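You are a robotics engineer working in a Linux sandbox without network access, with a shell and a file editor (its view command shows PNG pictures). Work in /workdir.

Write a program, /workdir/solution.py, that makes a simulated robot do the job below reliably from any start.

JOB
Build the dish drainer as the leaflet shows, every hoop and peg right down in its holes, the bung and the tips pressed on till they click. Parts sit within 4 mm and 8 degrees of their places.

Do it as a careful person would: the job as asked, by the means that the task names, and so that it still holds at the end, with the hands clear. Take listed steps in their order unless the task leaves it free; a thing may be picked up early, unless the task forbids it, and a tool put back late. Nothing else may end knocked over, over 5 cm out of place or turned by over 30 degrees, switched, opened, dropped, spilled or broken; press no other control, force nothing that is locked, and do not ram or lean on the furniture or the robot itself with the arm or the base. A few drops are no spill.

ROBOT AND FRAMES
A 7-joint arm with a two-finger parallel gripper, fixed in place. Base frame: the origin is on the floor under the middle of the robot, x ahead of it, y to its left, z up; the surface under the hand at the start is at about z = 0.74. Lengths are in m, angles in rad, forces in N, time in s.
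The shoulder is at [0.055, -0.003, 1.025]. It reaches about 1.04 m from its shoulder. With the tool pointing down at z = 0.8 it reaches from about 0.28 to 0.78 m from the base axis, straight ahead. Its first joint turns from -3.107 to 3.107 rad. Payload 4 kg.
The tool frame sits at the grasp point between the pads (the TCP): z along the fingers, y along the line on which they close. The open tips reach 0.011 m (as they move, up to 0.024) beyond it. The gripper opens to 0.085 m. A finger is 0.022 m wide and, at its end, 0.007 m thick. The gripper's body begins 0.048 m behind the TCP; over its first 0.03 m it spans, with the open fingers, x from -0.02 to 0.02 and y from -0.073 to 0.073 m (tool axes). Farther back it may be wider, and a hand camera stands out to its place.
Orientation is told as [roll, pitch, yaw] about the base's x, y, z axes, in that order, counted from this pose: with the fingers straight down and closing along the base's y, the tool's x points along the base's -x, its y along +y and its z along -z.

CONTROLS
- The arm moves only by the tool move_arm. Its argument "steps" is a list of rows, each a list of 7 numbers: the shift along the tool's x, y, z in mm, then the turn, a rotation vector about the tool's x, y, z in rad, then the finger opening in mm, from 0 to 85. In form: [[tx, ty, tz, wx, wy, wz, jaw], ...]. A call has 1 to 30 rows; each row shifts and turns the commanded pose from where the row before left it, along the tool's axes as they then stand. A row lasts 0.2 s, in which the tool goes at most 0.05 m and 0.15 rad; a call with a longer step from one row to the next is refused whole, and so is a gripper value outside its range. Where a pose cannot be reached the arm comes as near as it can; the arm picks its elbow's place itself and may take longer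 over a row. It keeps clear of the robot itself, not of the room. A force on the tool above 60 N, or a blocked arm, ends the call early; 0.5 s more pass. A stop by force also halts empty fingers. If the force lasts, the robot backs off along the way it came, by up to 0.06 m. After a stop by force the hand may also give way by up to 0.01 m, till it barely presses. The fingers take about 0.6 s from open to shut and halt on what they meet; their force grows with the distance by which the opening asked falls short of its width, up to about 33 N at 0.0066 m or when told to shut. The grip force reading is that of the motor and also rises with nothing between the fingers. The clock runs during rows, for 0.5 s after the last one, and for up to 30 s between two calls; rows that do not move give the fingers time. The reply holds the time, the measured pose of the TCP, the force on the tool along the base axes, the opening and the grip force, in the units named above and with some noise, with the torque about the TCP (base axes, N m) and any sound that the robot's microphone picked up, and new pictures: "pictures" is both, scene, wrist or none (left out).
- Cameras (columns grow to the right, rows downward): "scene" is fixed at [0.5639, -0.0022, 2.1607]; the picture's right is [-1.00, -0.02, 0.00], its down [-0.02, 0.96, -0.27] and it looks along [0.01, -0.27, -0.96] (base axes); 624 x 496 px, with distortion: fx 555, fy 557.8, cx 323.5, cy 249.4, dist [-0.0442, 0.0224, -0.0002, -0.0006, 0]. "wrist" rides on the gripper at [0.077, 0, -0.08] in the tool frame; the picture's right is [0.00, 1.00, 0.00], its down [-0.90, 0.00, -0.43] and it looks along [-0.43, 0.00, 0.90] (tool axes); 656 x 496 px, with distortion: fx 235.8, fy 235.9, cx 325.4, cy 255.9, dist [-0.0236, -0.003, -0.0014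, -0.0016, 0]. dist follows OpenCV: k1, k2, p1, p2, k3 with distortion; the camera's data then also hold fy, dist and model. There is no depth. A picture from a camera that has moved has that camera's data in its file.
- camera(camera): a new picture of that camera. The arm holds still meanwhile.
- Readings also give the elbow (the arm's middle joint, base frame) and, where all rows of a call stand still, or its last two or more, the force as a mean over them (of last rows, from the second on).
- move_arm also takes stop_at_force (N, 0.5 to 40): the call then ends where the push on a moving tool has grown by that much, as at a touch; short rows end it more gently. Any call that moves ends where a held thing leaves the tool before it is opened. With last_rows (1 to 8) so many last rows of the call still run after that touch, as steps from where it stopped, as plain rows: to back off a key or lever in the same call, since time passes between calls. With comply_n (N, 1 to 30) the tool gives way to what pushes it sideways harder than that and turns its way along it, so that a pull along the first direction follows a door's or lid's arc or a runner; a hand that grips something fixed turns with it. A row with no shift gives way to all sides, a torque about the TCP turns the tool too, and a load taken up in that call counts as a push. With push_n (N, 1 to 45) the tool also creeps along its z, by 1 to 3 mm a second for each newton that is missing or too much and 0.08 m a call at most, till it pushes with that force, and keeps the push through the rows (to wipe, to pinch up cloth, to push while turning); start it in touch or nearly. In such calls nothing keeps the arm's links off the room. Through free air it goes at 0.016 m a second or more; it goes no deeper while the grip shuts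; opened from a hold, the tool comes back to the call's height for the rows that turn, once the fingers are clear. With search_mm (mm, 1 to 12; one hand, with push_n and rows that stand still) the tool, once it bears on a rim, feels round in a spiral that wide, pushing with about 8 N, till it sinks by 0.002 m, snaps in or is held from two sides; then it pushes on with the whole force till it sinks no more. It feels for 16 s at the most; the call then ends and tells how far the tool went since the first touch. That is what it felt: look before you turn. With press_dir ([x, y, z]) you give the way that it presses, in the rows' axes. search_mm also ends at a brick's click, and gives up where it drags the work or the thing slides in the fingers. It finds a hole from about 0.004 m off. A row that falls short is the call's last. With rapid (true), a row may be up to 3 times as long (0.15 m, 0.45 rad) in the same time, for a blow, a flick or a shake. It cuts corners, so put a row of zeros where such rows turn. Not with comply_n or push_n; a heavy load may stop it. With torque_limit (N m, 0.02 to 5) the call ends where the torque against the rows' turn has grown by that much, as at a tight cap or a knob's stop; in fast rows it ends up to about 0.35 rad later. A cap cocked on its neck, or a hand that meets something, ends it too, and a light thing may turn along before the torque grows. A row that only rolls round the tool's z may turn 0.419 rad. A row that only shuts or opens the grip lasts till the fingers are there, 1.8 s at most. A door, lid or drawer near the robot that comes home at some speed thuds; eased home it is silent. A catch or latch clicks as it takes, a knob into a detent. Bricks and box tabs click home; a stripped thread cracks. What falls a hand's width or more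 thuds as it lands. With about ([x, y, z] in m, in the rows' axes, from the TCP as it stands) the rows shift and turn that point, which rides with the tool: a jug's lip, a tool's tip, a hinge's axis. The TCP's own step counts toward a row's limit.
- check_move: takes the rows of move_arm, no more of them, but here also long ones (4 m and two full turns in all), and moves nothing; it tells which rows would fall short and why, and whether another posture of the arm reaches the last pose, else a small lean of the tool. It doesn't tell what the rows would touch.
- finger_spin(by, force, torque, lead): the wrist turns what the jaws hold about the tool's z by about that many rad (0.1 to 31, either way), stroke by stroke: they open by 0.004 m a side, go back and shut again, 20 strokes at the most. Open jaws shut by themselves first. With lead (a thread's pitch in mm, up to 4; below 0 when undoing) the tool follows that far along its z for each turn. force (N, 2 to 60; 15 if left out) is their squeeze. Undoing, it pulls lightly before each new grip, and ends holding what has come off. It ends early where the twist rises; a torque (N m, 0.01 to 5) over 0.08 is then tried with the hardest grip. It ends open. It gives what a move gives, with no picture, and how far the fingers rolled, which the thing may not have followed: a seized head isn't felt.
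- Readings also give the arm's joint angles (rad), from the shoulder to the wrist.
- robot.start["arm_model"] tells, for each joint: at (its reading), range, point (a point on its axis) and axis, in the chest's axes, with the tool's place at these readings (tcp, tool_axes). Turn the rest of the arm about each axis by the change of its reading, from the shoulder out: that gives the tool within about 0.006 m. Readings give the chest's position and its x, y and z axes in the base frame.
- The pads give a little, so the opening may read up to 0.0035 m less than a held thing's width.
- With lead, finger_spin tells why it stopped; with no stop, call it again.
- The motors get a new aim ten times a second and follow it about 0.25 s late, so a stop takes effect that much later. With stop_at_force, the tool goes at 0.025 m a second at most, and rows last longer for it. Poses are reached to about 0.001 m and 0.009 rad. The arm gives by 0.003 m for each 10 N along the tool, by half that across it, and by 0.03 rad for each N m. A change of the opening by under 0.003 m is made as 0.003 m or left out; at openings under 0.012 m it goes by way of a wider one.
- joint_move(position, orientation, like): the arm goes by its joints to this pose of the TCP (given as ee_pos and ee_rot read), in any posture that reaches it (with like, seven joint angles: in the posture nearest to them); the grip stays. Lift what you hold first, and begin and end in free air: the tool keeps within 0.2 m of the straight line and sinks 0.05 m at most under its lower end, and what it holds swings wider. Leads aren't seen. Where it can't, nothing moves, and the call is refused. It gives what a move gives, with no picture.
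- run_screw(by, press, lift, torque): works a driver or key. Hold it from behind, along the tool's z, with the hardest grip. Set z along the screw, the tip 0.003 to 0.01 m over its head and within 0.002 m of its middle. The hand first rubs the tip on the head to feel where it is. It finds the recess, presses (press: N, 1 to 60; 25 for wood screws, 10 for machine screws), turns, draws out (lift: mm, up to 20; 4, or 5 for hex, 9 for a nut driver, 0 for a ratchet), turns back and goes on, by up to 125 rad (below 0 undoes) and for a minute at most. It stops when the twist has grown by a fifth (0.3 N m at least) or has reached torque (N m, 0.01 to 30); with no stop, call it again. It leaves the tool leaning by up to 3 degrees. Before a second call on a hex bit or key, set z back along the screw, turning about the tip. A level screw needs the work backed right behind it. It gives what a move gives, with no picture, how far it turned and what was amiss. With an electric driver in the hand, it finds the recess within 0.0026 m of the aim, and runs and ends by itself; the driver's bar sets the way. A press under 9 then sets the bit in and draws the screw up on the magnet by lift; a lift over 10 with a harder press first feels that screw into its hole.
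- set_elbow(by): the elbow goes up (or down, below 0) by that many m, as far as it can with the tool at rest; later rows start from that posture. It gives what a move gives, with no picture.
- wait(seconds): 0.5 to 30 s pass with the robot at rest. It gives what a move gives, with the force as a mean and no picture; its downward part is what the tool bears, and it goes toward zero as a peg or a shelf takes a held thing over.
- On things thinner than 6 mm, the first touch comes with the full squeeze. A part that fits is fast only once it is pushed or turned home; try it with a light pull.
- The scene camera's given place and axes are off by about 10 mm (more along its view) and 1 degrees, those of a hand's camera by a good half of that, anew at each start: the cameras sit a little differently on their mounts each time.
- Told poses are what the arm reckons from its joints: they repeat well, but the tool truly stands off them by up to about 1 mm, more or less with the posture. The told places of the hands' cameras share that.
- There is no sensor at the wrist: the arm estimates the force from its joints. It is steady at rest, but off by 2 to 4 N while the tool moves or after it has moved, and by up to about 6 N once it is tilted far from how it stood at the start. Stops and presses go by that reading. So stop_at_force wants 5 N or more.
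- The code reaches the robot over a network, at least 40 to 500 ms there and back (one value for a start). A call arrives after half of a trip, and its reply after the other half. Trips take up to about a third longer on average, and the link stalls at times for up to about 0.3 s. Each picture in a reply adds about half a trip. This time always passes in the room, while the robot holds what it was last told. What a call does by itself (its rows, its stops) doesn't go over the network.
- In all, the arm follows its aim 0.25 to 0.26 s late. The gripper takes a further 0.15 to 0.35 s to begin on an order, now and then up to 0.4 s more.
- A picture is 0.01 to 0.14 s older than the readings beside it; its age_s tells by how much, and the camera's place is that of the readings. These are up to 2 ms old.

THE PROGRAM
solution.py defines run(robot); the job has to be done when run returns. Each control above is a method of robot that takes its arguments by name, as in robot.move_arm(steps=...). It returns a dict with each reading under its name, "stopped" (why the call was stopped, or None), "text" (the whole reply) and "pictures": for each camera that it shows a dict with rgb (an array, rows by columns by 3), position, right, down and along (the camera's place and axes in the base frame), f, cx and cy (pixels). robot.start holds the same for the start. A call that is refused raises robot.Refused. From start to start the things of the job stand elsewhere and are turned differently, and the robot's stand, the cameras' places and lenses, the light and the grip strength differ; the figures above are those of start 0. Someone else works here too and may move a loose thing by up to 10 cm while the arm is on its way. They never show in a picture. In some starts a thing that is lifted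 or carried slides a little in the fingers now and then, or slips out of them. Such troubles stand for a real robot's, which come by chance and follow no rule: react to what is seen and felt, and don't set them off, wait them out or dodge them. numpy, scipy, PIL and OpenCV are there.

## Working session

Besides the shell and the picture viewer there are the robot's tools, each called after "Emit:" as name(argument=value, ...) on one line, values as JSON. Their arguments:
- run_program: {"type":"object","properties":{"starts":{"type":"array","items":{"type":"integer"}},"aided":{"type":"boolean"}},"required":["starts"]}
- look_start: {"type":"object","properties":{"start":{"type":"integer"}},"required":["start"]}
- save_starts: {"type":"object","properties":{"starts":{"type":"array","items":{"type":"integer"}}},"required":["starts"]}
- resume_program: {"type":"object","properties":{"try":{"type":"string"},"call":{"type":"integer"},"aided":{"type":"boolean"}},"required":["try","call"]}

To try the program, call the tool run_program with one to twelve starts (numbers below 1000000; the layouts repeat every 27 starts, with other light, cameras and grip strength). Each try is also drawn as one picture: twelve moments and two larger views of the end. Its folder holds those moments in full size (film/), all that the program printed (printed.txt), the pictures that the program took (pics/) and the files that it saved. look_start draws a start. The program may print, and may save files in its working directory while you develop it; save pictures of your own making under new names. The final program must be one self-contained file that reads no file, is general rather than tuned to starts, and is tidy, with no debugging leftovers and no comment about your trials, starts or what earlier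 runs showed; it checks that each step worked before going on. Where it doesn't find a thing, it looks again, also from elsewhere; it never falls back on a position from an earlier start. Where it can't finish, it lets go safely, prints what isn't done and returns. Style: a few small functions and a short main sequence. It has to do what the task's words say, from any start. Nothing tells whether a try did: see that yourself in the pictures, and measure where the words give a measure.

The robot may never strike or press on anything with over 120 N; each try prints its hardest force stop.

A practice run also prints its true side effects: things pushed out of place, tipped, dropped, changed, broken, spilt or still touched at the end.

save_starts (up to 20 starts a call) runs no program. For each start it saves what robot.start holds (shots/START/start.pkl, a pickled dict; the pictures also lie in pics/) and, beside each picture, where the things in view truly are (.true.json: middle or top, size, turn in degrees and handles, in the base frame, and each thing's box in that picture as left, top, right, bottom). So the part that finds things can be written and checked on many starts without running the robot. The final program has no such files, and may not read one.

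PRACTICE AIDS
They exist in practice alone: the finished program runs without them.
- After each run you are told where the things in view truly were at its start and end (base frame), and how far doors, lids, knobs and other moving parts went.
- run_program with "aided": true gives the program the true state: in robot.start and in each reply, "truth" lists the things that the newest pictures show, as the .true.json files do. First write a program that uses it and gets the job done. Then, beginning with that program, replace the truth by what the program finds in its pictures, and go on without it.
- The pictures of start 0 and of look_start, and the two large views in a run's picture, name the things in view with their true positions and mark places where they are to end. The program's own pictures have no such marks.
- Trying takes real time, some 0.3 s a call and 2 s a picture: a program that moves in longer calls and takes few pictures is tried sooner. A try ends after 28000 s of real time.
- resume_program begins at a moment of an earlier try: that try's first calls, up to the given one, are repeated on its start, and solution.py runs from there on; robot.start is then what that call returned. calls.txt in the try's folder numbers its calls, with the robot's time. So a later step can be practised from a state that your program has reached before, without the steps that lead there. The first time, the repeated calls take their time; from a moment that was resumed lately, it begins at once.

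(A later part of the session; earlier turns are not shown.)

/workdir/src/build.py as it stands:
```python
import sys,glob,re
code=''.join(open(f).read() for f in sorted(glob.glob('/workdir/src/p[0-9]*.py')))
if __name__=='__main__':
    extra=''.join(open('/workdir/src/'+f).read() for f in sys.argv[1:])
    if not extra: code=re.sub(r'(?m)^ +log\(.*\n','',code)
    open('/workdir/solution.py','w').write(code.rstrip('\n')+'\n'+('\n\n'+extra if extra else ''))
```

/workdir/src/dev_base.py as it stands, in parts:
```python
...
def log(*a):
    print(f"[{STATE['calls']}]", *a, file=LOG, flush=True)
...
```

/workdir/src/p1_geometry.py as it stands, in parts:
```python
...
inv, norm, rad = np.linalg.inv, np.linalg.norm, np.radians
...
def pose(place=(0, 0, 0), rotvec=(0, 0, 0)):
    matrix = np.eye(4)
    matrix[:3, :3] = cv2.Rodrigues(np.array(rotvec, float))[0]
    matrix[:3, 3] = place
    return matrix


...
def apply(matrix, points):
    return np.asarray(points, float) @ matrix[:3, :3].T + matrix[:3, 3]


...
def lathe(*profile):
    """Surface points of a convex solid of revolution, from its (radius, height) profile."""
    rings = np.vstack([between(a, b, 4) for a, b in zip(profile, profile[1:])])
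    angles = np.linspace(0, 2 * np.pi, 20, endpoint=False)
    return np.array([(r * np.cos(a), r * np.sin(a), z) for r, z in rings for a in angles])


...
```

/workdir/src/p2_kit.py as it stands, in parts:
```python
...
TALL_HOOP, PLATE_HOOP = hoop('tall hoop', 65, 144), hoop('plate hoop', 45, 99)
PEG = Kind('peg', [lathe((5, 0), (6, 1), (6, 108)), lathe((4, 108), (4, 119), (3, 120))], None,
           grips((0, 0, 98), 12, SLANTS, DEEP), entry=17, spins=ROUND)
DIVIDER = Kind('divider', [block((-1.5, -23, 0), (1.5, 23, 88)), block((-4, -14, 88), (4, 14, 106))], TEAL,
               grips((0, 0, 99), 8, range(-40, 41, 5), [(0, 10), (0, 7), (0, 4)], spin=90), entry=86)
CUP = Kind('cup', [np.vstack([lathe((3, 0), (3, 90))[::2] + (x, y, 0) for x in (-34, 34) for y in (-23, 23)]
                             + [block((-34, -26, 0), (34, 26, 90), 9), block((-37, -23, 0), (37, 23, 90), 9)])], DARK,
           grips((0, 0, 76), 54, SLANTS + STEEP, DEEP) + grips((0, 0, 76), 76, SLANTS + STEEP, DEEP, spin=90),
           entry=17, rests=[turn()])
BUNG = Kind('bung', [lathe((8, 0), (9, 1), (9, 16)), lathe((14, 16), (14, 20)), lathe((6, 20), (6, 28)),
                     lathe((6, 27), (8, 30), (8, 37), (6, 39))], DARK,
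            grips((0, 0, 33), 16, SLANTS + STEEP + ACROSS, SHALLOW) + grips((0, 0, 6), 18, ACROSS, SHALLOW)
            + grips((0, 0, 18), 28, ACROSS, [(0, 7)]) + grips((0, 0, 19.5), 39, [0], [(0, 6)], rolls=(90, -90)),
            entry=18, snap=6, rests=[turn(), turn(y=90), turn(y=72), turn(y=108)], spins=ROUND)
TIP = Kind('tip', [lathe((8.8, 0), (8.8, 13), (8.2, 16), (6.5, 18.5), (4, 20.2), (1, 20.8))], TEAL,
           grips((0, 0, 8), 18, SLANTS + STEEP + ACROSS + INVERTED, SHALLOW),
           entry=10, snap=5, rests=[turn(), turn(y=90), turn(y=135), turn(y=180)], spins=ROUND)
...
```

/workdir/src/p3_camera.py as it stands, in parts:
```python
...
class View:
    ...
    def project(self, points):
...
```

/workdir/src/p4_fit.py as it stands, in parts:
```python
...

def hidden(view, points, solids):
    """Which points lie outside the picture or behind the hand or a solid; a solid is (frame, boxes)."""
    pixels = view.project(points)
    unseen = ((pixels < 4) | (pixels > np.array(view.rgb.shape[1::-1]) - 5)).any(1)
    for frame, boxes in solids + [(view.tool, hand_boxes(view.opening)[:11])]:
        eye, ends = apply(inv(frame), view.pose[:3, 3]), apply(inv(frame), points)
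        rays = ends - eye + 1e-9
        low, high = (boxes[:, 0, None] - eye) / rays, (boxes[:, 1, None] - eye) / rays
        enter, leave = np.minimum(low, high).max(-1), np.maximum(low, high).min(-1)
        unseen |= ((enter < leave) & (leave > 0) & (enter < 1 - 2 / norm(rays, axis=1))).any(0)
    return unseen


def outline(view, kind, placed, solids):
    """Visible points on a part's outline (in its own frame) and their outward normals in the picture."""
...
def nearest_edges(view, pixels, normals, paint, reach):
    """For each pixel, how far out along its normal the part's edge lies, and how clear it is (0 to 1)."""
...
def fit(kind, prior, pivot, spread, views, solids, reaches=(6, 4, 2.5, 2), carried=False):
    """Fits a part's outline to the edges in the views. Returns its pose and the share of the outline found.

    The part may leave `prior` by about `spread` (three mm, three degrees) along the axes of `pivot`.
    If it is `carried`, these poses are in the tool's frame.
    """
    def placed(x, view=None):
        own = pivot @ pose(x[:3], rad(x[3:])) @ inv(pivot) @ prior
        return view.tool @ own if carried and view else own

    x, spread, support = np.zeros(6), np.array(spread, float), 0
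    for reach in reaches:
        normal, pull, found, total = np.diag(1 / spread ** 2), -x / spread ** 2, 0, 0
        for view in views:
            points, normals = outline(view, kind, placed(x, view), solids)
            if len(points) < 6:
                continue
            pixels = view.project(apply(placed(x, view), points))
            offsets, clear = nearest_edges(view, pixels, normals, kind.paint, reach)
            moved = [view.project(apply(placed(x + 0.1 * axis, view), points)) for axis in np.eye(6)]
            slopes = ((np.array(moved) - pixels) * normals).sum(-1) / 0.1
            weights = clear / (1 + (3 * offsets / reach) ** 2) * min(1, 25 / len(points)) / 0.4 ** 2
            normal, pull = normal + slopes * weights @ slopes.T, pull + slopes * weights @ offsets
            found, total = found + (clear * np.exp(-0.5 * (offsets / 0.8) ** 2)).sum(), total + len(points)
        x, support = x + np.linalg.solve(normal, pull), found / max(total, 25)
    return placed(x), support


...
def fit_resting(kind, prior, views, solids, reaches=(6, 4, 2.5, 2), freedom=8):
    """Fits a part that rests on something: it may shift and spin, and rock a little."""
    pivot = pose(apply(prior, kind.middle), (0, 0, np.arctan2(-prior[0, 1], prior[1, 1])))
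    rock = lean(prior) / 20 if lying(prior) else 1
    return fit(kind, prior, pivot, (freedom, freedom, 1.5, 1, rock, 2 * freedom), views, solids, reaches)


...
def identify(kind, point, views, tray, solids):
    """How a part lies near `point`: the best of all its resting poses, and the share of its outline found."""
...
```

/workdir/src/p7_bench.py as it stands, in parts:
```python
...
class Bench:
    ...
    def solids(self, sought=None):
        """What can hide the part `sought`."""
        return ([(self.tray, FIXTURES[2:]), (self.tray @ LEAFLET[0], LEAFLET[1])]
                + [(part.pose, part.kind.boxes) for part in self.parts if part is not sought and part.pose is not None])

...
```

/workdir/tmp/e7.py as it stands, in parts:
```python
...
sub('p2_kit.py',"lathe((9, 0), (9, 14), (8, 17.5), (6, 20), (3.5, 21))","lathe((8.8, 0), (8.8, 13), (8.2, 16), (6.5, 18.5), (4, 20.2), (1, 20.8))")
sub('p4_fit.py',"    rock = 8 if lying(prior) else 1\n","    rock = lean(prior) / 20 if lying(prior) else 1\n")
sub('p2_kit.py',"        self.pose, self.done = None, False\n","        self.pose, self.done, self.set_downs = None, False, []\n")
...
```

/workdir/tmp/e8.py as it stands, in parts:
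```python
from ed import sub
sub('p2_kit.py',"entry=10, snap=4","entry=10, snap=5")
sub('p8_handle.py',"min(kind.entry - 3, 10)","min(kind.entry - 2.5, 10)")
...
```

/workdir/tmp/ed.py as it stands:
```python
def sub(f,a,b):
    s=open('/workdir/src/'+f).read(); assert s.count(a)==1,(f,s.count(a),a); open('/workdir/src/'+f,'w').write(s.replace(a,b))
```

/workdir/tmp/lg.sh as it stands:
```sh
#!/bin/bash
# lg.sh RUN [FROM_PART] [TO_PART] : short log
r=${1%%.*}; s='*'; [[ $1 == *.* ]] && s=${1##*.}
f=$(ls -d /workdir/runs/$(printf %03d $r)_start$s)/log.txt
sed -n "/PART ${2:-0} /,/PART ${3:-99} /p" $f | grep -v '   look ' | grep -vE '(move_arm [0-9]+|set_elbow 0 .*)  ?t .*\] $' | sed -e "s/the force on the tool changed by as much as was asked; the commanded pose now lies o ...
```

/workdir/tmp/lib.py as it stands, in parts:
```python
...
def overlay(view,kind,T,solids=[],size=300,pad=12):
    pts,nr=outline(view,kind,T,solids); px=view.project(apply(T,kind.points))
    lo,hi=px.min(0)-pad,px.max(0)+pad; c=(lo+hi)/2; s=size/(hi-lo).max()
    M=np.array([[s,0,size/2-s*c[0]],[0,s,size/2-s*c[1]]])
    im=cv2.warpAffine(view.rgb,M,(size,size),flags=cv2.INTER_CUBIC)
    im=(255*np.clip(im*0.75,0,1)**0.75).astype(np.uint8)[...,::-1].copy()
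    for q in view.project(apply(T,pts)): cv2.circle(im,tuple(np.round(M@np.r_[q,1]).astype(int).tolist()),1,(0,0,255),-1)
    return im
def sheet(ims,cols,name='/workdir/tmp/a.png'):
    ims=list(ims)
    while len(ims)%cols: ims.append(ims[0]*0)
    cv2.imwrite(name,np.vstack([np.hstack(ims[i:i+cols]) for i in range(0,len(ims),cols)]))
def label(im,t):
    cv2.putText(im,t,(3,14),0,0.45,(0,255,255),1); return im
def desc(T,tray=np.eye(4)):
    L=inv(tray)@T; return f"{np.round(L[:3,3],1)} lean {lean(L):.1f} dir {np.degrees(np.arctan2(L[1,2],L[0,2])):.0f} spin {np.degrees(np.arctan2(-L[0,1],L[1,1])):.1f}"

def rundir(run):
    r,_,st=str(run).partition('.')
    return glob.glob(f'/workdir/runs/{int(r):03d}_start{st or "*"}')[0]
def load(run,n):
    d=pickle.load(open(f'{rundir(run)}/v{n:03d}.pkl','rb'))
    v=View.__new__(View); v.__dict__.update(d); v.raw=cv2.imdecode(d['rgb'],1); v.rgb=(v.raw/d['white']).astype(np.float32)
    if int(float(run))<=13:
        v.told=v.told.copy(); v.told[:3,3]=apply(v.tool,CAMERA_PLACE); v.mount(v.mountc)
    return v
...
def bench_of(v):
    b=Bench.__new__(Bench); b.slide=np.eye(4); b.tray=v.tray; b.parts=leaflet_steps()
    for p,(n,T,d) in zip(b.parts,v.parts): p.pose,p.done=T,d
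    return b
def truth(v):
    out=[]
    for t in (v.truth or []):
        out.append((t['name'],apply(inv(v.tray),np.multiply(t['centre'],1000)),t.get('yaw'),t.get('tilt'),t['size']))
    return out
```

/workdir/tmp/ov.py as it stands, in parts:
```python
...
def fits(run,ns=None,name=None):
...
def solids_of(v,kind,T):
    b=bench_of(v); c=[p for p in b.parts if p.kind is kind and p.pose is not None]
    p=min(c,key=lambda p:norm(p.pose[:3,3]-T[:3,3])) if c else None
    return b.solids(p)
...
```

View /workdir/tmp/a.png

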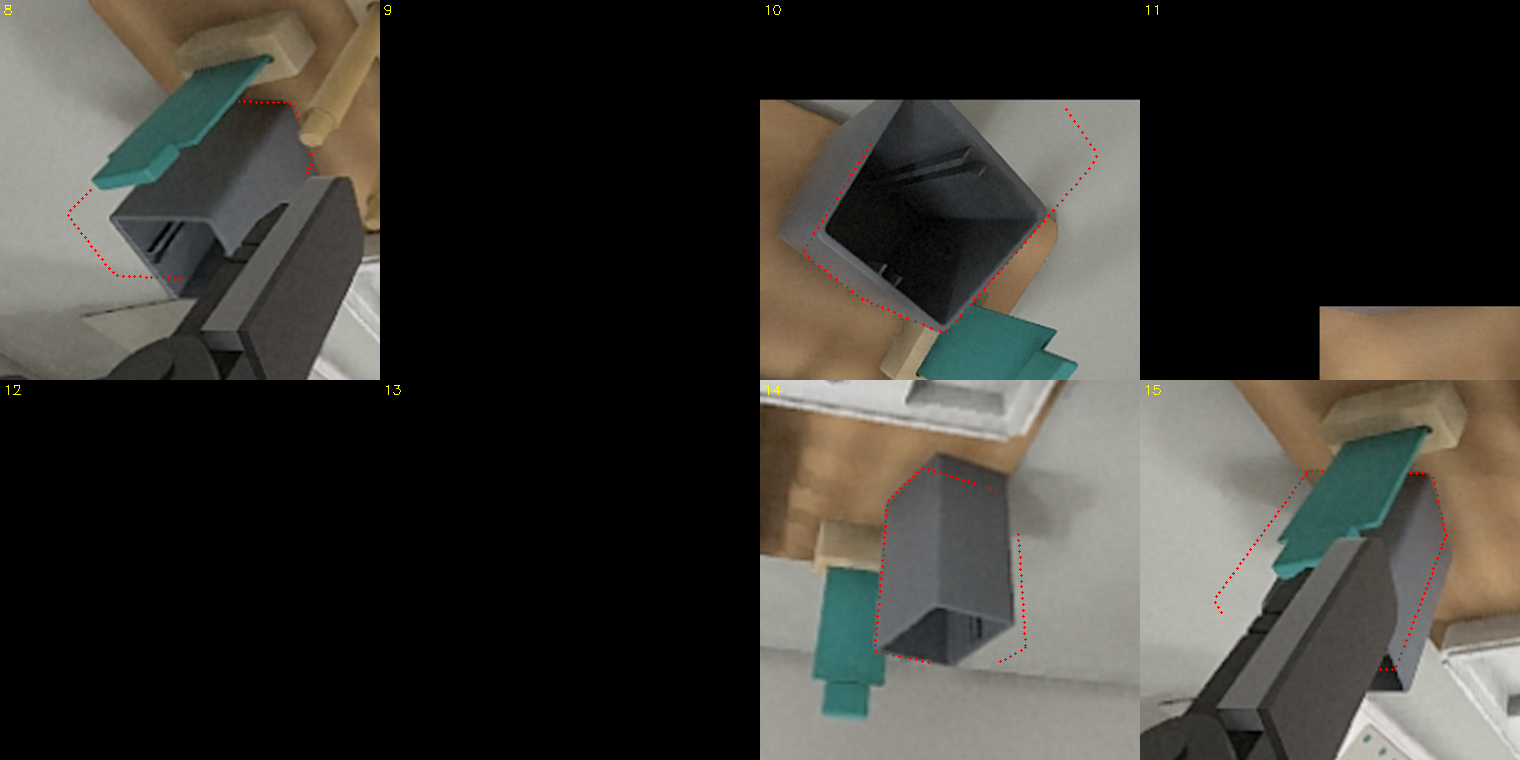

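```bash
cd /workdir/tmp && cp -r ../src ../src_bak_023 && python3 - <<'E'
from ed import sub
sub('p4_fit.py','''    If it is `carried`, these poses are in the tool's frame.
    """
    def placed(x, view=None):
        own = pivot @ pose(x[:3], rad(x[3:])) @ inv(pivot) @ prior
        return view.tool @ own if carried and view else own

    x, spread, support = np.zeros(6), np.array(spread, float), 0
''','''    If it is `carried`, these poses are in the tool's frame. A seventh unknown is how far blur swells the outline.
    """
    def placed(x, view=None):
        own = pivot @ pose(x[:3], rad(x[3:6])) @ inv(pivot) @ prior
        return view.tool @ own if carried and view else own

    x, spread, support = np.zeros(7), np.array([*spread, SWELL], float), 0
''')
sub('p4_fit.py','''            offsets, clear = nearest_edges(view, pixels, normals, kind.paint, reach)
            moved = [view.project(apply(placed(x + 0.1 * axis, view), points)) for axis in np.eye(6)]
            slopes = ((np.array(moved) - pixels) * normals).sum(-1) / 0.1
''','''            offsets, clear = nearest_edges(view, pixels + x[6] * normals, normals, kind.paint, reach)
            moved = [view.project(apply(placed(x + 0.1 * axis, view), points)) for axis in np.eye(6, 7)]
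            slopes = np.vstack([((np.array(moved) - pixels) * normals).sum(-1) / 0.1, np.ones(len(points))])
''')
sub('p4_fit.py','''    return placed(x), support
''','''    global LAST; LAST = x
    return placed(x), support
''')
sub('p4_fit.py','''def hidden(view''','''SWELL = 0.3


def hidden(view''')
E
cat > t35.py <<'E'
from lib import *
import lib,re
from multiprocessing import Pool
KINDS={k.name:k for k in (BUNG,CUP,DIVIDER,TALL_HOOP,PLATE_HOOP,PEG,TIP)}
def job(a):
    run,line=a
    m=re.search(r'identify (\w+) \[(.*?)\] \[(.*?)\] -> \[(.*?)\] lean (\S+) dir (\S+) spin (\S+) (\S+)',line)
    ns=[int(x) for x in m[3].split(',')]
    if len(ns)!=3 or float(m[8])<0.5: return None
    k=KINDS[m[1]]; vs=[load(run,n) for n in ns]; b=bench_of(vs[0]); P=apply(b.tray,[float(x) for x in m[2].split()])
    part=min([p for p in b.parts if p.kind is k and p.pose is not None],key=lambda p:norm(p.pose[:3,3]-P)); sol=b.solids(part)
    T,s=identify(k,P,vs,b.tray,sol); T,s=fit_resting(k,T,vs,sol,(3,2,2,2))
    return run,k.name,desc(T,b.tray),round(s,2),m[8],round(lib.LAST[6],2)
jobs=[(f'22.{s}',l) for s in (5,13,15,2,22,10) for l in open(rundir(f'22.{s}')+'/log.txt') if ' identify ' in l]
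for r in Pool(8).map(job,jobs):
    if r: print(*r)
E
nproc; time python3 t35.py
```

```text
2
22.5 bung [ 112.2 -145.2   -9.7] lean 89.7 dir 177 spin 176.7 0.73 0.68 -0.4
22.5 bung [30.2 72.5 -9.7] lean 3.0 dir -49 spin 136.7 0.83 0.82 -0.16
22.5 cup [254.5  71.5 -24.3] lean 1.5 dir 98 spin 40.2 0.58 0.57 -0.25
22.5 cup [ 19.8 -39.6  -0.7] lean 0.3 dir -83 spin 0.5 0.85 0.73 0.54
22.5 tip [ 387.5 -164.5  -23.7] lean 0.8 dir -148 spin 129.7 0.92 0.91 0.09
22.5 tip [ 318.5 -128.8  -23.7] lean 0.7 dir -169 spin 127.3 0.88 0.87 0.08
22.5 tip [ 266.3 -111.1  -23.6] lean 0.2 dir -62 spin 130.0 0.85 0.85 0.01
22.5 tip [ 186.6 -168.2  -23.7] lean 0.1 dir 40 spin 127.3 0.92 0.92 0.09
22.13 bung [  70.7 -136.9   -9.9] lean 89.9 dir -18 spin -17.7 0.78 0.76 -0.2
22.13 bung [  73.3 -137.7  -15.8] lean 72.4 dir -21 spin -20.9 0.8 0.79 -0.19
22.13 cup [238.9  85.8 -24.3] lean 1.0 dir 66 spin -164.0 0.66 0.65 0.11
22.13 tip [ 370.2 -155.8  -23.5] lean 0.7 dir -141 spin 125.7 0.92 0.91 0.06
22.13 tip [ 175.2 -165.7  -23.7] lean 0.7 dir -95 spin 137.0 0.92 0.92 0.07
22.13 tip [ 270.2 -116.9  -23.6] lean 0.7 dir 156 spin 129.0 0.9 0.9 -0.01
22.13 tip [ 318.2 -129.6  -23.4] lean 1.1 dir -118 spin 132.2 0.94 0.94 0.07
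22.15 bung [ 130.  -158.2  -19.3] lean 2.1 dir -85 spin 132.5 0.74 0.68 -0.4
22.15 cup [259.6  -5.4 -24.6] lean 1.4 dir -16 spin -1.6 0.58 0.55 -0.39
22.15 tip [ 440.7 -176.2  -13.5] lean 179.2 dir 67 spin 131.6 0.86 0.86 -0.12
22.15 tip [-109.8 -165.3  -14.9] lean 89.6 dir -180 spin -179.9 0.9 0.9 -0.06
22.15 tip [ 180.6 -147.2  -23.5] lean 1.3 dir -158 spin 139.6 0.93 0.92 -0.05
22.15 tip [ 318.4 -128.9  -23.6] lean 1.0 dir -157 spin 133.9 0.93 0.92 -0.02
22.15 tip [ 275.2 -109.   -23.5] lean 0.1 dir 173 spin 132.3 0.86 0.86 -0.06
22.2 bung [ 183.2 -139.9   -9.5] lean 90.6 dir -117 spin -116.9 0.76 0.71 -0.33
22.2 bung [  44.8 -157.4  -10.2] lean 90.0 dir -44 spin -44.0 0.75 0.71 -0.33
22.2 bung [30.5 72.5 -9.7] lean 4.5 dir 166 spin 137.0 0.81 0.79 -0.26
22.2 cup [235.6  33.2 -24.2] lean 1.1 dir 98 spin -18.2 0.59 0.6 -0.14
22.2 tip [ 318.5 -129.7  -23.3] lean 0.4 dir 134 spin 137.7 0.92 0.9 -0.12
22.2 tip [ 268.4 -137.4  -23.5] lean 0.6 dir -148 spin 139.2 0.9 0.89 -0.1
22.2 tip [ 210.5 -104.8  -22.9] lean 1.3 dir 104 spin 131.6 0.87 0.87 -0.2
22.2 tip [ 389.5 -179.3  -23.4] lean 1.7 dir -136 spin 137.3 0.87 0.86 -0.06
22.22 bung [204.5 -73.8  -4.1] lean 109.6 dir -119 spin -120.3 0.64 0.62 -0.16
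22.22 bung [ -72.9 -154.7  -10.3] lean 90.1 dir -45 spin -45.0 0.67 0.66 -0.23
22.22 bung [ 31.9  74.5 -10.3] lean 4.7 dir -141 spin 133.3 0.69 0.69 -0.04
22.22 cup [237.6  97.  -24.8] lean 0.9 dir 81 spin -142.9 0.72 0.69 -0.26
22.22 cup [ 14.6 -40.   -0.7] lean 0.4 dir -11 spin -179.7 0.79 0.67 0.57
22.10 bung [  73.3 -158.7   -9.9] lean 89.8 dir -9 spin -8.6 0.81 0.79 -0.19
22.10 bung [  73.2 -158.7   -9.8] lean 89.5 dir -9 spin -8.9 0.82 0.8 -0.21
22.10 bung [  73.5 -158.7  -10.1] lean 89.6 dir -9 spin -8.9 0.81 0.8 -0.17
real	0m36.644s
user	1m8.311s
sys	0m0.541s
```

```bash
cd /workdir/tmp && cat > t36.py <<'E'
from lib import *
import lib,re
from multiprocessing import Pool
def job(a):
    run,line=a
    m=re.search(r'identify (\w+) \[(.*?)\] \[(.*?)\] -> \[(.*?)\] lean (\S+) dir (\S+) spin (\S+) (\S+)',line)
    ns=[int(x) for x in m[3].split(',')]
    if len(ns)!=3 or float(m[8])<0.5 or m[1]!='bung': return None
    k=BUNG; vs=[load(run,n) for n in ns]; b=bench_of(vs[0]); P=apply(b.tray,[float(x) for x in m[2].split()])
    sol=b.solids(b.parts[0]); T,s=identify(k,P,vs,b.tray,sol); T,s=fit_resting(k,T,vs,sol,(3,2,2,2))
    out=[]
    for v in vs:
        pts,nr=outline(v,k,T,sol); px=v.project(apply(T,pts)); off,cl=nearest_edges(v,px,nr,k.paint,2.5)
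        mm=norm(apply(T,pts)-v.pose[:3,3],axis=1)/v.focal[0]
        out.append(np.c_[norm(pts[:,:2],axis=1),pts[:,2],off*mm,cl])
    return np.vstack(out),[overlay(v,k,T,sol,380,8) for v in vs],s
jobs=[(f'22.{s}',l) for s in (13,15,2,22,10) for l in open(rundir(f'22.{s}')+'/log.txt') if ' identify ' in l]
R=[r for r in Pool(2).map(job,jobs) if r]
print([round(r[2],2) for r in R])
A=np.vstack([r[0] for r in R]); A=A[A[:,3]>0.7]
keys=np.round(A[:,:2]/[2,2])*2
for k in sorted(set(map(tuple,keys)),key=lambda k:(k[1],k[0])):
    m=(keys==k).all(1)
    if m.sum()>25: print(np.round(A[m,:2].mean(0),1),m.sum(),round(np.median(A[m,2]),2),round(A[m,2].std(),2))
sheet(R[0][1]+R[1][1][:1]+R[3][1]+R[4][1][:1],4)
E
python3 t36.py
```

```text
[np.float64(0.78), np.float64(0.8), np.float64(0.74), np.float64(0.76), np.float64(0.75), np.float64(0.81), np.float64(0.64), np.float64(0.67), np.float64(0.69), np.float64(0.81), np.float64(0.82), np.float64(0.81)]
[8.3 0.4] 358 0.04 0.4
[9. 2.] 60 -0.27 0.28
[9. 4.] 60 -0.18 0.31
[9. 6.] 58 -0.19 0.33
[9. 8.] 53 -0.14 0.33
[ 9.  10.1] 43 -0.15 0.36
[ 9. 12.] 31 -0.22 0.34
[13.9 16. ] 399 -0.27 0.55
[14. 18.] 70 -0.31 0.45
[13.9 20. ] 517 -0.51 0.53
[ 6.  26.2] 44 -0.14 0.43
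[ 6.3 27.6] 51 -0.14 0.5
[ 7.9 30.1] 99 -0.33 0.44
[ 8. 32.] 71 -0.16 0.41
[ 8. 34.] 74 -0.13 0.27
[ 8.  36.7] 233 -0.05 0.34
[ 6.5 38.5] 45 0.17 0.34
[ 7.5 37.5] 47 0.08 0.36
[ 6. 39.] 210 0.21 0.35
```

View /workdir/tmp/a.png

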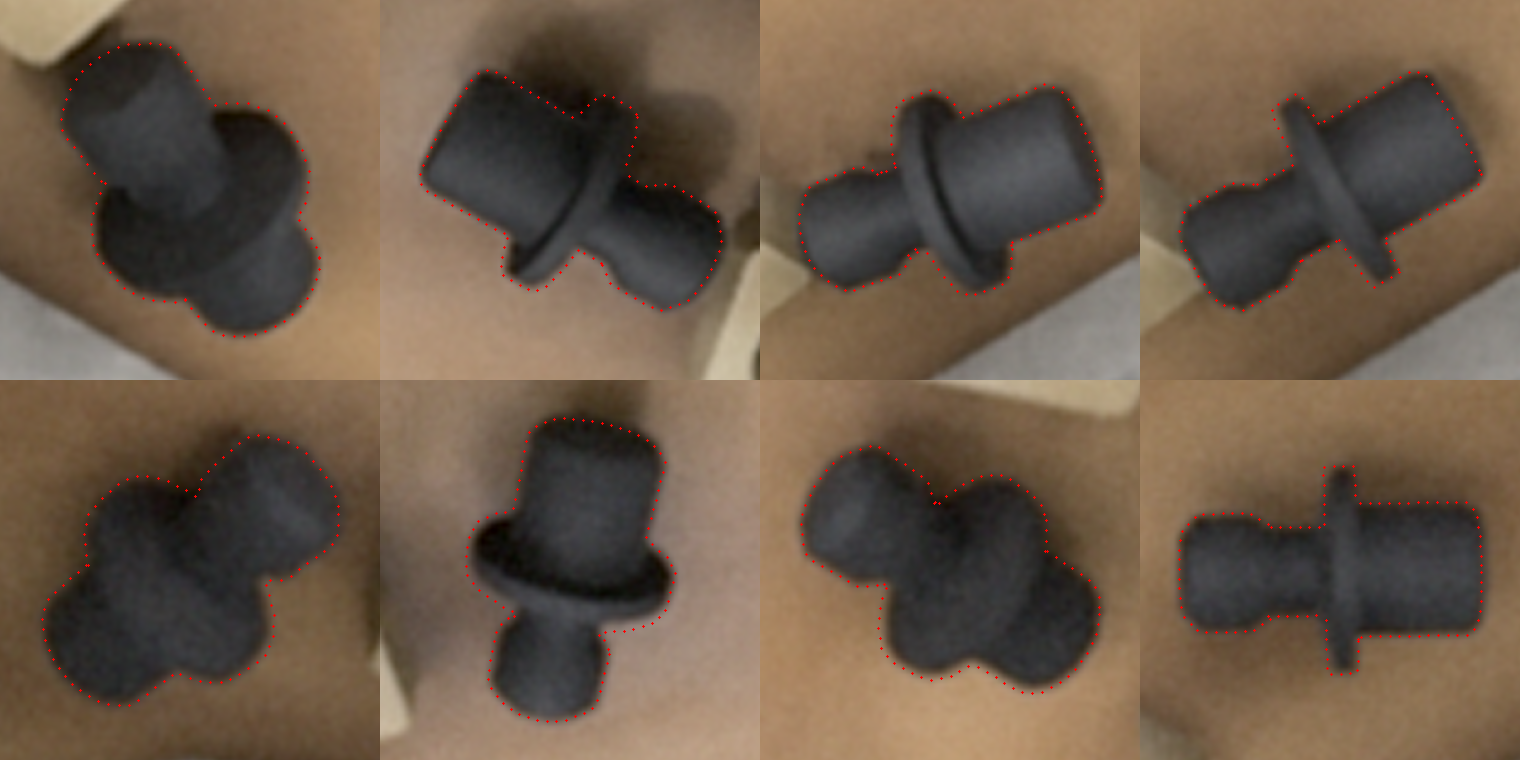

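```bash
cd /workdir/tmp && python3 - <<'E'
from ed import sub
sub('p2_kit.py','''[lathe((8, 0), (9, 1), (9, 16)), lathe((14, 16), (14, 20)), lathe((6, 20), (6, 28)),
                     lathe((6, 27), (8, 30), (8, 37), (6, 39))]''','''[lathe((8, 0), (8.9, 1), (8.9, 16)), lathe((13.4, 16), (14, 17.5), (13.4, 19.2)),
                     lathe((6, 19), (6, 28)), lathe((6, 27), (7.9, 31), (7.9, 37), (6, 39.3))]''')
E
python3 t36.py
```

```text
multiprocessing.pool.RemoteTraceback: 
"""
Traceback (most recent call last):
  File "/workdir/tmp/t36.py", line 13, in job
    pts,nr=outline(v,k,T,sol); px=v.project(apply(T,pts)); off,cl=nearest_edges(v,px,nr,k.paint,2.5)
                                                                  ~~~~~~~~~~~~~^^^^^^^^^^^^^^^^^^^^^
  File "<string>", line 403, in nearest_edges
  File "<string>", line 283, in sample
cv2.error: OpenCV(4.12.0) /io/opencv/modules/imgproc/src/imgwarp.cpp:1703: error: (-215:Assertion failed) !_map1.empty() in function 'remap'

"""

The above exception was the direct cause of the following exception:

Traceback (most recent call last):
  File "/workdir/tmp/t36.py", line 18, in <module>
    R=[r for r in Pool(2).map(job,jobs) if r]
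                  ~~~~~~~~~~~^^^^^^^^^^
cv2.error: OpenCV(4.12.0) /io/opencv/modules/imgproc/src/imgwarp.cpp:1703: error: (-215:Assertion failed) !_map1.empty() in function 'remap'
```

```bash
cd /workdir/tmp && sed -i 's/pts,nr=outline(v,k,T,sol); px=/pts,nr=outline(v,k,T,sol)\n        if len(pts)<6: print("empty",run,v.n,desc(T,b.tray),s,line); continue\n        px=/' t36.py && python3 t36.py
```

```text
empty 22.15 19 [ 130.2 -158.9  -18.8] lean 0.5 dir -171 spin 126.0 0.7210647697738531 [66] identify bung [ 132.  -164.    -4.5] [19, 20, 21] -> [ 130.  -158.7  -19.8] lean 1.3 dir -83 spin 131.3 0.68 6.4s

[np.float64(0.85), np.float64(0.84), np.float64(0.72), np.float64(0.83), np.float64(0.82), np.float64(0.89), np.float64(0.71), np.float64(0.7), np.float64(0.75), np.float64(0.85), np.float64(0.83), np.float64(0.83)]
[8.3 0.4] 357 0.1 0.39
[8.9 2.1] 63 -0.16 0.27
[8.9 4. ] 56 -0.06 0.29
[8.9 6. ] 62 -0.07 0.39
[8.9 8.1] 57 -0.04 0.33
[ 8.9 10.1] 46 -0.02 0.58
[ 8.9 12. ] 34 -0.18 0.38
[13.3 16.1] 231 0.04 0.51
[13.9 17.6] 385 0.12 0.47
[13.3 19.2] 333 0.21 0.5
[ 6. 24.] 26 -0.15 0.39
[ 6. 26.] 56 -0.08 0.8
[ 6.3 27.8] 96 0.06 0.49
[ 7.4 30. ] 62 0.02 0.48
[ 7.9 31.7] 115 -0.05 0.37
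[ 7.9 34. ] 70 -0.02 0.31
[ 7.9 36.6] 209 0.06 0.27
[ 6.7 38.5] 35 0.05 0.38
[ 7.4 37.6] 50 0.12 0.39
[ 6.  39.3] 238 0.01 0.27
```

```bash
cd /workdir/tmp && python3 - <<'E'
from ed import sub
sub('p2_kit.py','lathe((13.4, 16), (14, 17.5), (13.4, 19.2))','lathe((13.6, 16), (14, 17.5), (13.6, 19.2))')
E
cat > t37.py <<'E'
from ov import *
import lib,collections
PLAY={'tall hoop':(2,0.3),'plate hoop':(2,0.3),'peg':(2,2),'divider':(0.3,3)}
res=collections.defaultdict(list)
for run in ['22.5','22.13','22.15','22.2','22.22']:
    for d in fits(run):
        if d['carried'] or d['kind'] not in PLAY or tuple(d['spread'])!=(2,2,0.3,0.5,0.5,1): continue
        v=load(run,d['n']); k=KINDS[d['kind']]; P=d['prior']; sol=solids_of(v,k,P)
        racked=(inv(v.tray)@P)[2,3]<-19
        T,s=fit(k,P,P,(1.2,1.2,0.3,*PLAY[k.name],1),[v],sol,(6,4,2.5,2,2)); x=lib.LAST
        top=2*k.middle; dd=(inv(v.tool)[:3,:3])@(apply(T,top)-apply(d['out'][0],top))
        res[k.name,racked].append([d['out'][1],s,*x,*dd])
        if k is DIVIDER or s<0.45 or norm(dd)>1.5: print(run,d['n'],k.name,racked,round(d['out'][1],2),round(s,2),x,dd)
for k,r in res.items():
    r=np.array(r); print(k,len(r)); print('  mean',r.mean(0)); print('  std ',r.std(0))
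E
python3 t37.py
```

```text
22.5 35 divider True 0.8 0.84 [ 0.34 -0.54 -0.09  0.02 -1.71  0.   -0.16] [0.03 0.15 0.05]
22.13 31 divider True 0.82 0.83 [ 0.13 -0.28 -0.07  0.01 -0.01 -0.05 -0.09] [-0.06  0.01 -0.02]
22.15 31 divider True 0.84 0.89 [-0.19 -0.43 -0.07  0.05 -1.56  0.19 -0.32] [-0.25  0.11 -0.03]
22.15 76 peg False 0.85 0.85 [-0.19  0.13 -0.06  1.11  1.43 -0.01  0.01] [ 1.1   0.32 -1.65]
22.2 35 divider True 0.81 0.85 [-0.55 -0.21 -0.05  0.02 -1.42  0.44 -0.25] [-0.23  0.16 -0.02]
22.2 41 tall hoop False 0.22 0.4 [-0.26 -0.45 -0.04 -0.93 -0.02  1.64 -0.44] [0.67 1.6  0.05]
22.22 47 divider True 0.3 0.6 [-0.45 -1.   -0.02  0.05 -2.95  0.15 -0.2 ] [2.86 2.94 1.81]
22.22 51 divider False 0.0 0.0 [0. 0. 0. 0. 0. 0. 0.] [0. 0. 0.]
22.22 52 divider False 0.0 0.0 [0. 0. 0. 0. 0. 0. 0.] [0. 0. 0.]
('divider', np.True_) 5
  mean [ 0.72  0.8  -0.14 -0.49 -0.06  0.03 -1.53  0.15 -0.2   0.47  0.67  0.36]
  std  [0.21 0.1  0.34 0.28 0.02 0.01 0.94 0.17 0.08 1.2  1.13 0.73]
('tall hoop', np.True_) 4
  mean [ 0.51  0.6  -0.1  -0.72  0.    0.02 -0.   -0.36 -0.85  0.32  0.14 -0.11]
  std  [0.06 0.08 0.06 0.87 0.04 0.52 0.07 0.26 0.44 0.39 0.49 0.1 ]
('plate hoop', np.True_) 24
  mean [ 0.63  0.61  1.35  0.27  0.04 -0.24  0.1   0.18 -0.5  -0.48  0.24 -0.09]
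  std  [0.05 0.05 0.28 0.44 0.02 0.27 0.03 0.13 0.16 0.21 0.13 0.03]
('plate hoop', np.False_) 1
  mean [ 0.42  0.46  0.1   0.11  0.    0.4   0.03 -1.2   0.5   0.46 -0.14  0.01]
  std  [0. 0. 0. 0. 0. 0. 0. 0. 0. 0. 0. 0.]
('peg', np.True_) 16
  mean [ 0.72  0.72 -0.08  0.11 -0.01 -0.17 -0.    0.   -0.12 -0.01  0.05 -0.03]
  std  [0.08 0.08 0.24 0.3  0.02 0.13 0.26 0.04 0.15 0.15 0.07 0.04]
('peg', np.False_) 16
  mean [ 0.83  0.84  0.11 -0.08 -0.02 -0.06 -0.09 -0.02 -0.16  0.1   0.01 -0.18]
  std  [0.07 0.07 0.33 0.37 0.02 0.31 0.45 0.03 0.07 0.27 0.09 0.38]
('tall hoop', np.False_) 2
  mean [ 0.31  0.46 -0.12 -0.45 -0.06 -0.95  0.02  1.19 -0.56  0.21  1.06  0.02]
  std  [0.09 0.06 0.14 0.   0.01 0.02 0.05 0.45 0.12 0.46 0.54 0.03]
('divider', np.False_) 2
  mean [0. 0. 0. 0. 0. 0. 0. 0. 0. 0. 0. 0.]
  std  [0. 0. 0. 0. 0. 0. 0. 0. 0. 0. 0. 0.]
```

```bash
cd /workdir/tmp && cat > t37.py <<'E'
from ov import *
import lib,collections
PLAY={'tall hoop':(2,0.3),'plate hoop':(2,0.3),'peg':(2,2),'divider':(0.3,3)}
res=collections.defaultdict(list); ims=[]
for run in ['22.5','22.13','22.15','22.2','22.22']:
    for d in fits(run):
        if d['carried'] or d['kind'] not in PLAY or tuple(d['spread'])!=(2,2,0.3,0.5,0.5,1): continue
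        v=load(run,d['n']); k=KINDS[d['kind']]; P=d['prior']; sol=solids_of(v,k,P)
        if (inv(v.tray)@P)[2,3]>-19 or (inv(v.tray)@P)[2,3]<-21: continue
        T,s=fit(k,P,P,(2,2,1,*PLAY[k.name],1),[v],sol,(6,4,2.5,2,2)); x=lib.LAST
        res[k.name].append([*((inv(v.tray)@T)[:3,3]-(inv(v.tray)@P)[:3,3]),x[6]])
        if k is DIVIDER or (k is TALL_HOOP and len(ims)<8) or (k is PLATE_HOOP and len(ims)<2): ims.append(label(overlay(v,k,T,sol,380,10),f'{run} {s:.2f}'))
for k,r in res.items():
    r=np.array(r); print(k,len(r),'mean',r.mean(0),'std ',r.std(0))
sheet(ims[:10],5)
E
python3 t37.py
```

```text
divider 5 mean [ 0.13  0.25 -0.52 -0.15] std  [0.38 0.28 0.26 0.08]
tall hoop 4 mean [-0.13 -1.32  0.08 -0.87] std  [0.16 1.31 0.35 0.45]
plate hoop 24 mean [ 0.27 -1.48  0.07 -0.5 ] std  [0.54 0.32 0.17 0.17]
peg 16 mean [ 0.18  0.1  -0.15 -0.12] std  [0.34 0.55 0.15 0.14]
```

View /workdir/tmp/a.png

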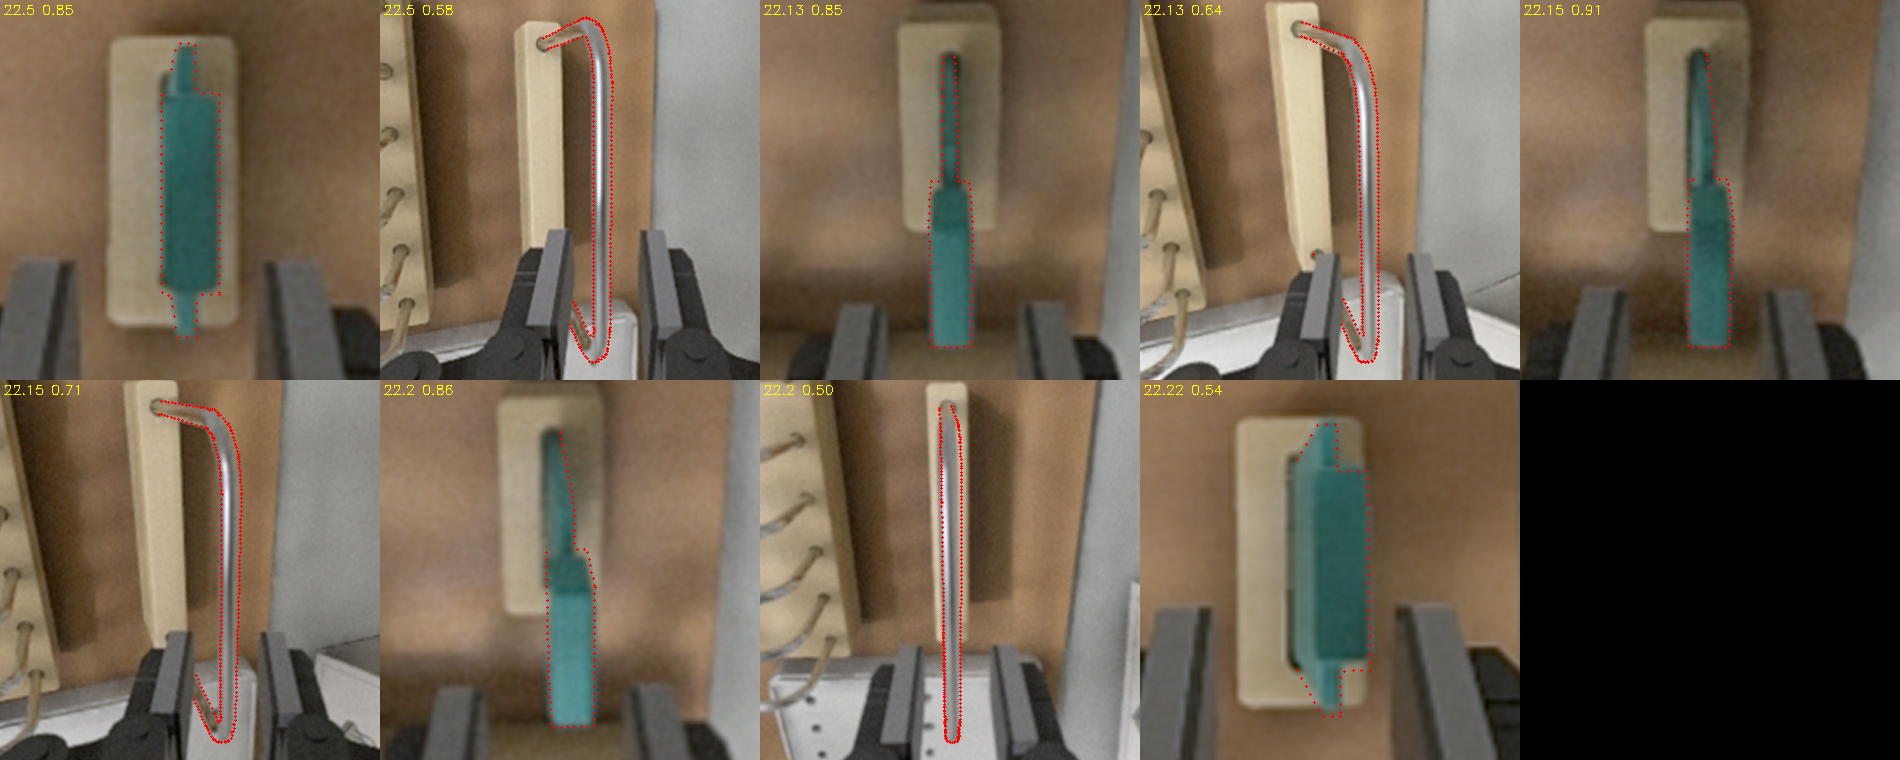

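```bash
cd /workdir/tmp && cat > t38.py <<'E'
from lib import *
import collections
for run in ['22.5','22.13','22.15','22.2','22.22','22.10']:
    d=collections.defaultdict(list)
    for n in range(8,14):
        for t in truth(load(run,n)):
            if 'hoop' in t[0] or 'divider' in t[0] or t[0]=='glass peg': d[t[0]].append(t[1])
    print(run,{k:np.round(np.mean(np.unique(np.round(v,1),axis=0),0),1).tolist() for k,v in d.items()})
E
python3 t38.py; W=230 bash lg.sh 22.22 2 3 | head -70
```

```text
22.5 {'plate hoop': [-292.3, -90.9, 29.1], 'glass peg': [291.5, -53.4, 40.1], 'tall hoop': [-290.8, 33.9, 52.1], 'cup divider': [345.5, 46.5, 33.1]}
22.13 {'plate hoop': [-292.0, -90.0, 29.1], 'glass peg': [291.9, -54.3, 40.1], 'tall hoop': [-289.8, 35.2, 52.1], 'cup divider': [346.6, 45.8, 33.1]}
22.15 {'plate hoop': [-291.6, -90.0, 28.9], 'glass peg': [292.0, -53.7, 39.9], 'tall hoop': [-289.8, 35.1, 51.9], 'cup divider': [346.6, 46.5, 32.9]}
22.2 {'plate hoop': [-292.3, -90.4, 29.2], 'glass peg': [291.7, -54.0, 40.2], 'tall hoop': [-291.1, 34.5, 52.2], 'cup divider': [346.7, 45.9, 33.2]}
22.22 {'plate hoop': [-291.2, -91.2, 28.8], 'glass peg': [292.8, -54.6, 39.8], 'tall hoop': [-289.6, 33.7, 51.8], 'cup divider': [346.7, 45.4, 32.8]}
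22.10 {'plate hoop': [-291.7, -89.1, 28.9], 'glass peg': [292.0, -55.0, 39.9], 'tall hoop': [-289.8, 36.1, 51.9], 'cup divider': [347.3, 44.7, 32.9]}
[195] === PART 2 divider
[195] PLAN divider seat30/30 w 8 opening 22 spot [ 0.   0.  17.1] pick [345.   37.4  93.8] lean 30.0 dir -90 spin -90.0 | put [115.   53.4 100.8] lean 30.0 dir -90 spin -90.0 0.0s
[198] fit divider [347.9  44.  -20. ] lean 0.2 dir -73 spin -179.8 [47] moved [-3.6 -0.5  0. ] [-0.1 -0.2  0.2] support 0.3
[200]    move_arm 8 {saf: 9} t 483.4 [348.2  35.6  92.9] F [-1.9, 1.4, 2.3] w 22.0 
[202]    move_arm 13 {saf: 15} t 488.1 [348.6  35.  143.5] F [-2.2, 0.3, -0.1] w 7.9 
[205] fit divider carried [48] moved [0.1 0.5 0. ] [0.7 0.1 0.4] support 0.31
[205] fit divider carried [48] moved [1.3 0.6 2.7] [0.5 3.4 0.3] support 0.56
[205] fit cup [114.2  63.5 -16.8] lean 0.2 dir 25 spin 179.6 [48] moved [ 1.5 -0.7  0.2] [ 0.2 -0.1 -0.4] support 0.52
[207]    move_arm 30 {saf: 8} t 496.3 [113.5  54.7 184.8] F [-1.9, 1.0, 2.0] w 7.9 ["stopped in row 9: FORCE"]
[207] touch [ 0.5 -1.  82.4] lean 0.2 dir 124 spin 0.0
[208]    move_arm 10 {'push_n': 10} t 498.9 [113.6  54.7 184.6] F [-2.4, 2.6, 10.6] w 7.9 
[209]    move_arm 7 {'push_n': 1} t 500.9 [113.6  53.6 185.6] F [-2.1, 1.6, 1.3] w 7.9 
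[209] pressed [ 0.4  0.3 83.2] lean 0.2 dir 148 spin 0.0
[210]    move_arm 10 {'push_n': 10, 'search_mm': 3} t 518.2 [113.9  55.8 183.6] F [-1.2, 0.1, 10.0] w 7.9 ['the tool went since the first touch: [0.0013, -0.0015, -0.0013]']
[211]    move_arm 7 {'push_n': 1} t 520.2 [114.1  54.7 185. ] F [-0.6, 0.3, 1.8] w 7.9 
[211] searched [-0.2 -1.  82.6] lean 0.2 dir 112 spin -0.1
[212]    move_arm 4 {saf: 15} t 521.6 [114.3  54.4 200.9] F [-2.5, 1.1, 1.3] w 7.9 
[215] fit divider carried [49] moved [0.  0.1 0. ] [-0.7 -0.2  0. ] support 0.54
[215] fit divider carried [49] moved [0.8 0.1 0.6] [-0.5 -5.3  0.1] support 0.59
[215] fit cup [115.3  64.4 -16.7] lean 0.5 dir 46 spin -179.0 [49] moved [-0.  -1.6  0.1] [0.3 0.1 1.4] support 0.45
[217]    move_arm 30 {saf: 8} t 528.2 [115.5  55.5 183.9] F [-1.5, 1.1, 2.4] w 7.9 ["stopped in row 10: FORCE"]
[217] touch [ 0.1  0.3 81.3] lean 0.3 dir -113 spin -0.2
[218]    move_arm 10 {'push_n': 10} t 530.7 [115.5  55.7 183.8] F [-2.0, 1.9, 10.2] w 7.9 
[219]    move_arm 7 {'push_n': 1} t 532.7 [115.7  55.3 184.9] F [-0.9, 0.6, 1.3] w 7.9 
[219] pressed [-0.1  0.4 82.3] lean 0.2 dir -119 spin -0.2
[220]    move_arm 10 {'push_n': 10, 'search_mm': 3} t 550.1 [114.1  57.2 182. ] F [-4.5, -1.0, 9.1] w 7.9 ['the tool went since the first touch: [0.0023, -0.0001, -0.0015]']
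[221]    move_arm 7 {'push_n': 1} t 552.0 [112.1  56.4 183.5] F [-2.8, 0.2, 1.1] w 7.9 
[221] searched [ 3.  -1.2 81. ] lean 0.1 dir 19 spin -0.1
[222]    move_arm 5 {saf: 15} t 553.6 [111.9  56.2 200.6] F [-2.6, -0.1, 0.6] w 7.9 
[225] fit divider carried [50] moved [ 0.1 -0.   0. ] [-0.1 -0.5 -0.1] support 0.5
[225] fit divider carried [50] moved [ 1.2 -0.1 -0.1] [-0.1 -7.8 -0. ] support 0.6
[225] fit cup [113.9  64.8 -16.6] lean 0.6 dir 55 spin -179.0 [50] moved [1.3 0.7 0.1] [0.1 0.1 0. ] support 0.55
[227]    move_arm 30 {saf: 8} t 560.1 [113.8  55.6 183.2] F [-1.7, -0.9, 3.5] w 7.9 ["stopped in row 10: FORCE"]
[227] touch [ 0.1  0.7 80.6] lean 0.3 dir -80 spin 0.1
[228]    move_arm 10 {'push_n': 10} t 562.7 [114.   56.2 183. ] F [-2.6, 0.1, 9.3] w 7.9 
[229]    move_arm 7 {'push_n': 1} t 564.6 [114.1  55.5 187.1] F [-2.1, -0.4, 2.7] w 7.9 
[229] pressed [-0.1  0.7 84.5] lean 0.3 dir -80 spin 0.1
[230]    move_arm 10 {'push_n': 10, 'search_mm': 3} t 582.0 [115.1  54.2 180.5] F [1.1, 1.1, 9.2] w 7.9 ['the tool went since the first touch: [-0.0022, 0.0004, -0.0024]']
[231]    move_arm 7 {'push_n': 1} t 584.0 [116.4  52.8 181.7] F [1.3, 0.6, 1.3] w 7.9 
[231] searched [-2.   3.3 79.1] lean 0.3 dir -148 spin -0.7
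[232]    move_arm 5 {saf: 15} t 585.7 [116.3  53.1 201.1] F [-0.7, 0.6, 0.2] w 7.9 
[234]    move_arm 12 {saf: 8} t 592.1 [347.   34.3 112. ] F [-1.2, -0.8, 2.3] w 7.9 ["stopped in row 12: FORCE"]
[235]    move_arm 23 {saf: 5} t 594.0 [346.9  34.4 112. ] F [-1.1, -1.1, 2.7] w 7.9 ["stopped in row 6: FORCE"]
[237]    move_arm 4 {saf: 15} t 597.0 [347.6  19.3 140.8] F [-1.1, -1.4, 2.8] w 15.8 
[237] MISHAP it does not go in
[237] PLAN divider seat30/30 w 8 opening 22 spot [ 0.   0.  17.1] pick [347.5  35.7 110.7] lean 30.4 dir -90 spin -89.8 | put [114.6  57.  101.2] lean 30.0 dir -89 spin -89.0 0.0s
[240] fit divider [347.6  45.1  -3.1] lean 0.4 dir -102 spin -179.8 [51] moved [0. 0. 0.] [-0.  0.  0.] support 0.0
[241]    move_arm 5 {saf: 15} t 602.7 [348.    3.7 165.9] F [-1.5, 1.3, 1.5] w 22.0 
[241] MISHAP it is no longer there
[241] PLAN divider seat30/30 w 8 opening 22 spot [ 0.   0.  17.1] pick [347.5  35.7 110.7] lean 30.4 dir -90 spin -89.8 | put [114.6  57.  101.2] lean 30.0 dir -89 spin -89.0 0.0s
[244] fit divider [347.6  45.1  -3.1] lean 0.4 dir -102 spin -179.8 [52] moved [0. 0. 0.] [-0.  0.  0.] support 0.0
[245]    move_arm 5 {saf: 15} t 607.6 [347.    3.2 166.1] F [-2.4, -0.3, 2.5] w 22.0 
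[245] MISHAP it is no longer there
[245] TROUBLE it is no longer there Traceback (most recent call last):
  File "solution.py", line 1193, in assemble
    try: _assemble(b, p)
         ~~~~~~~~~^^^^^^
  File "solution.py", line 1073, in assemble
    if not carry_on(bench, part):
           ~~~~~~~~^^^^^^^^^^^^^
  File "solution.py", line 1029, in carry_on
    carry.take(start)
    ~~~~~~~~~~^^^^^^^
  File "solution.py", line 930, in take
    raise Trouble('it is no longer there')
<run_path>.Trouble: it is no longer there
```

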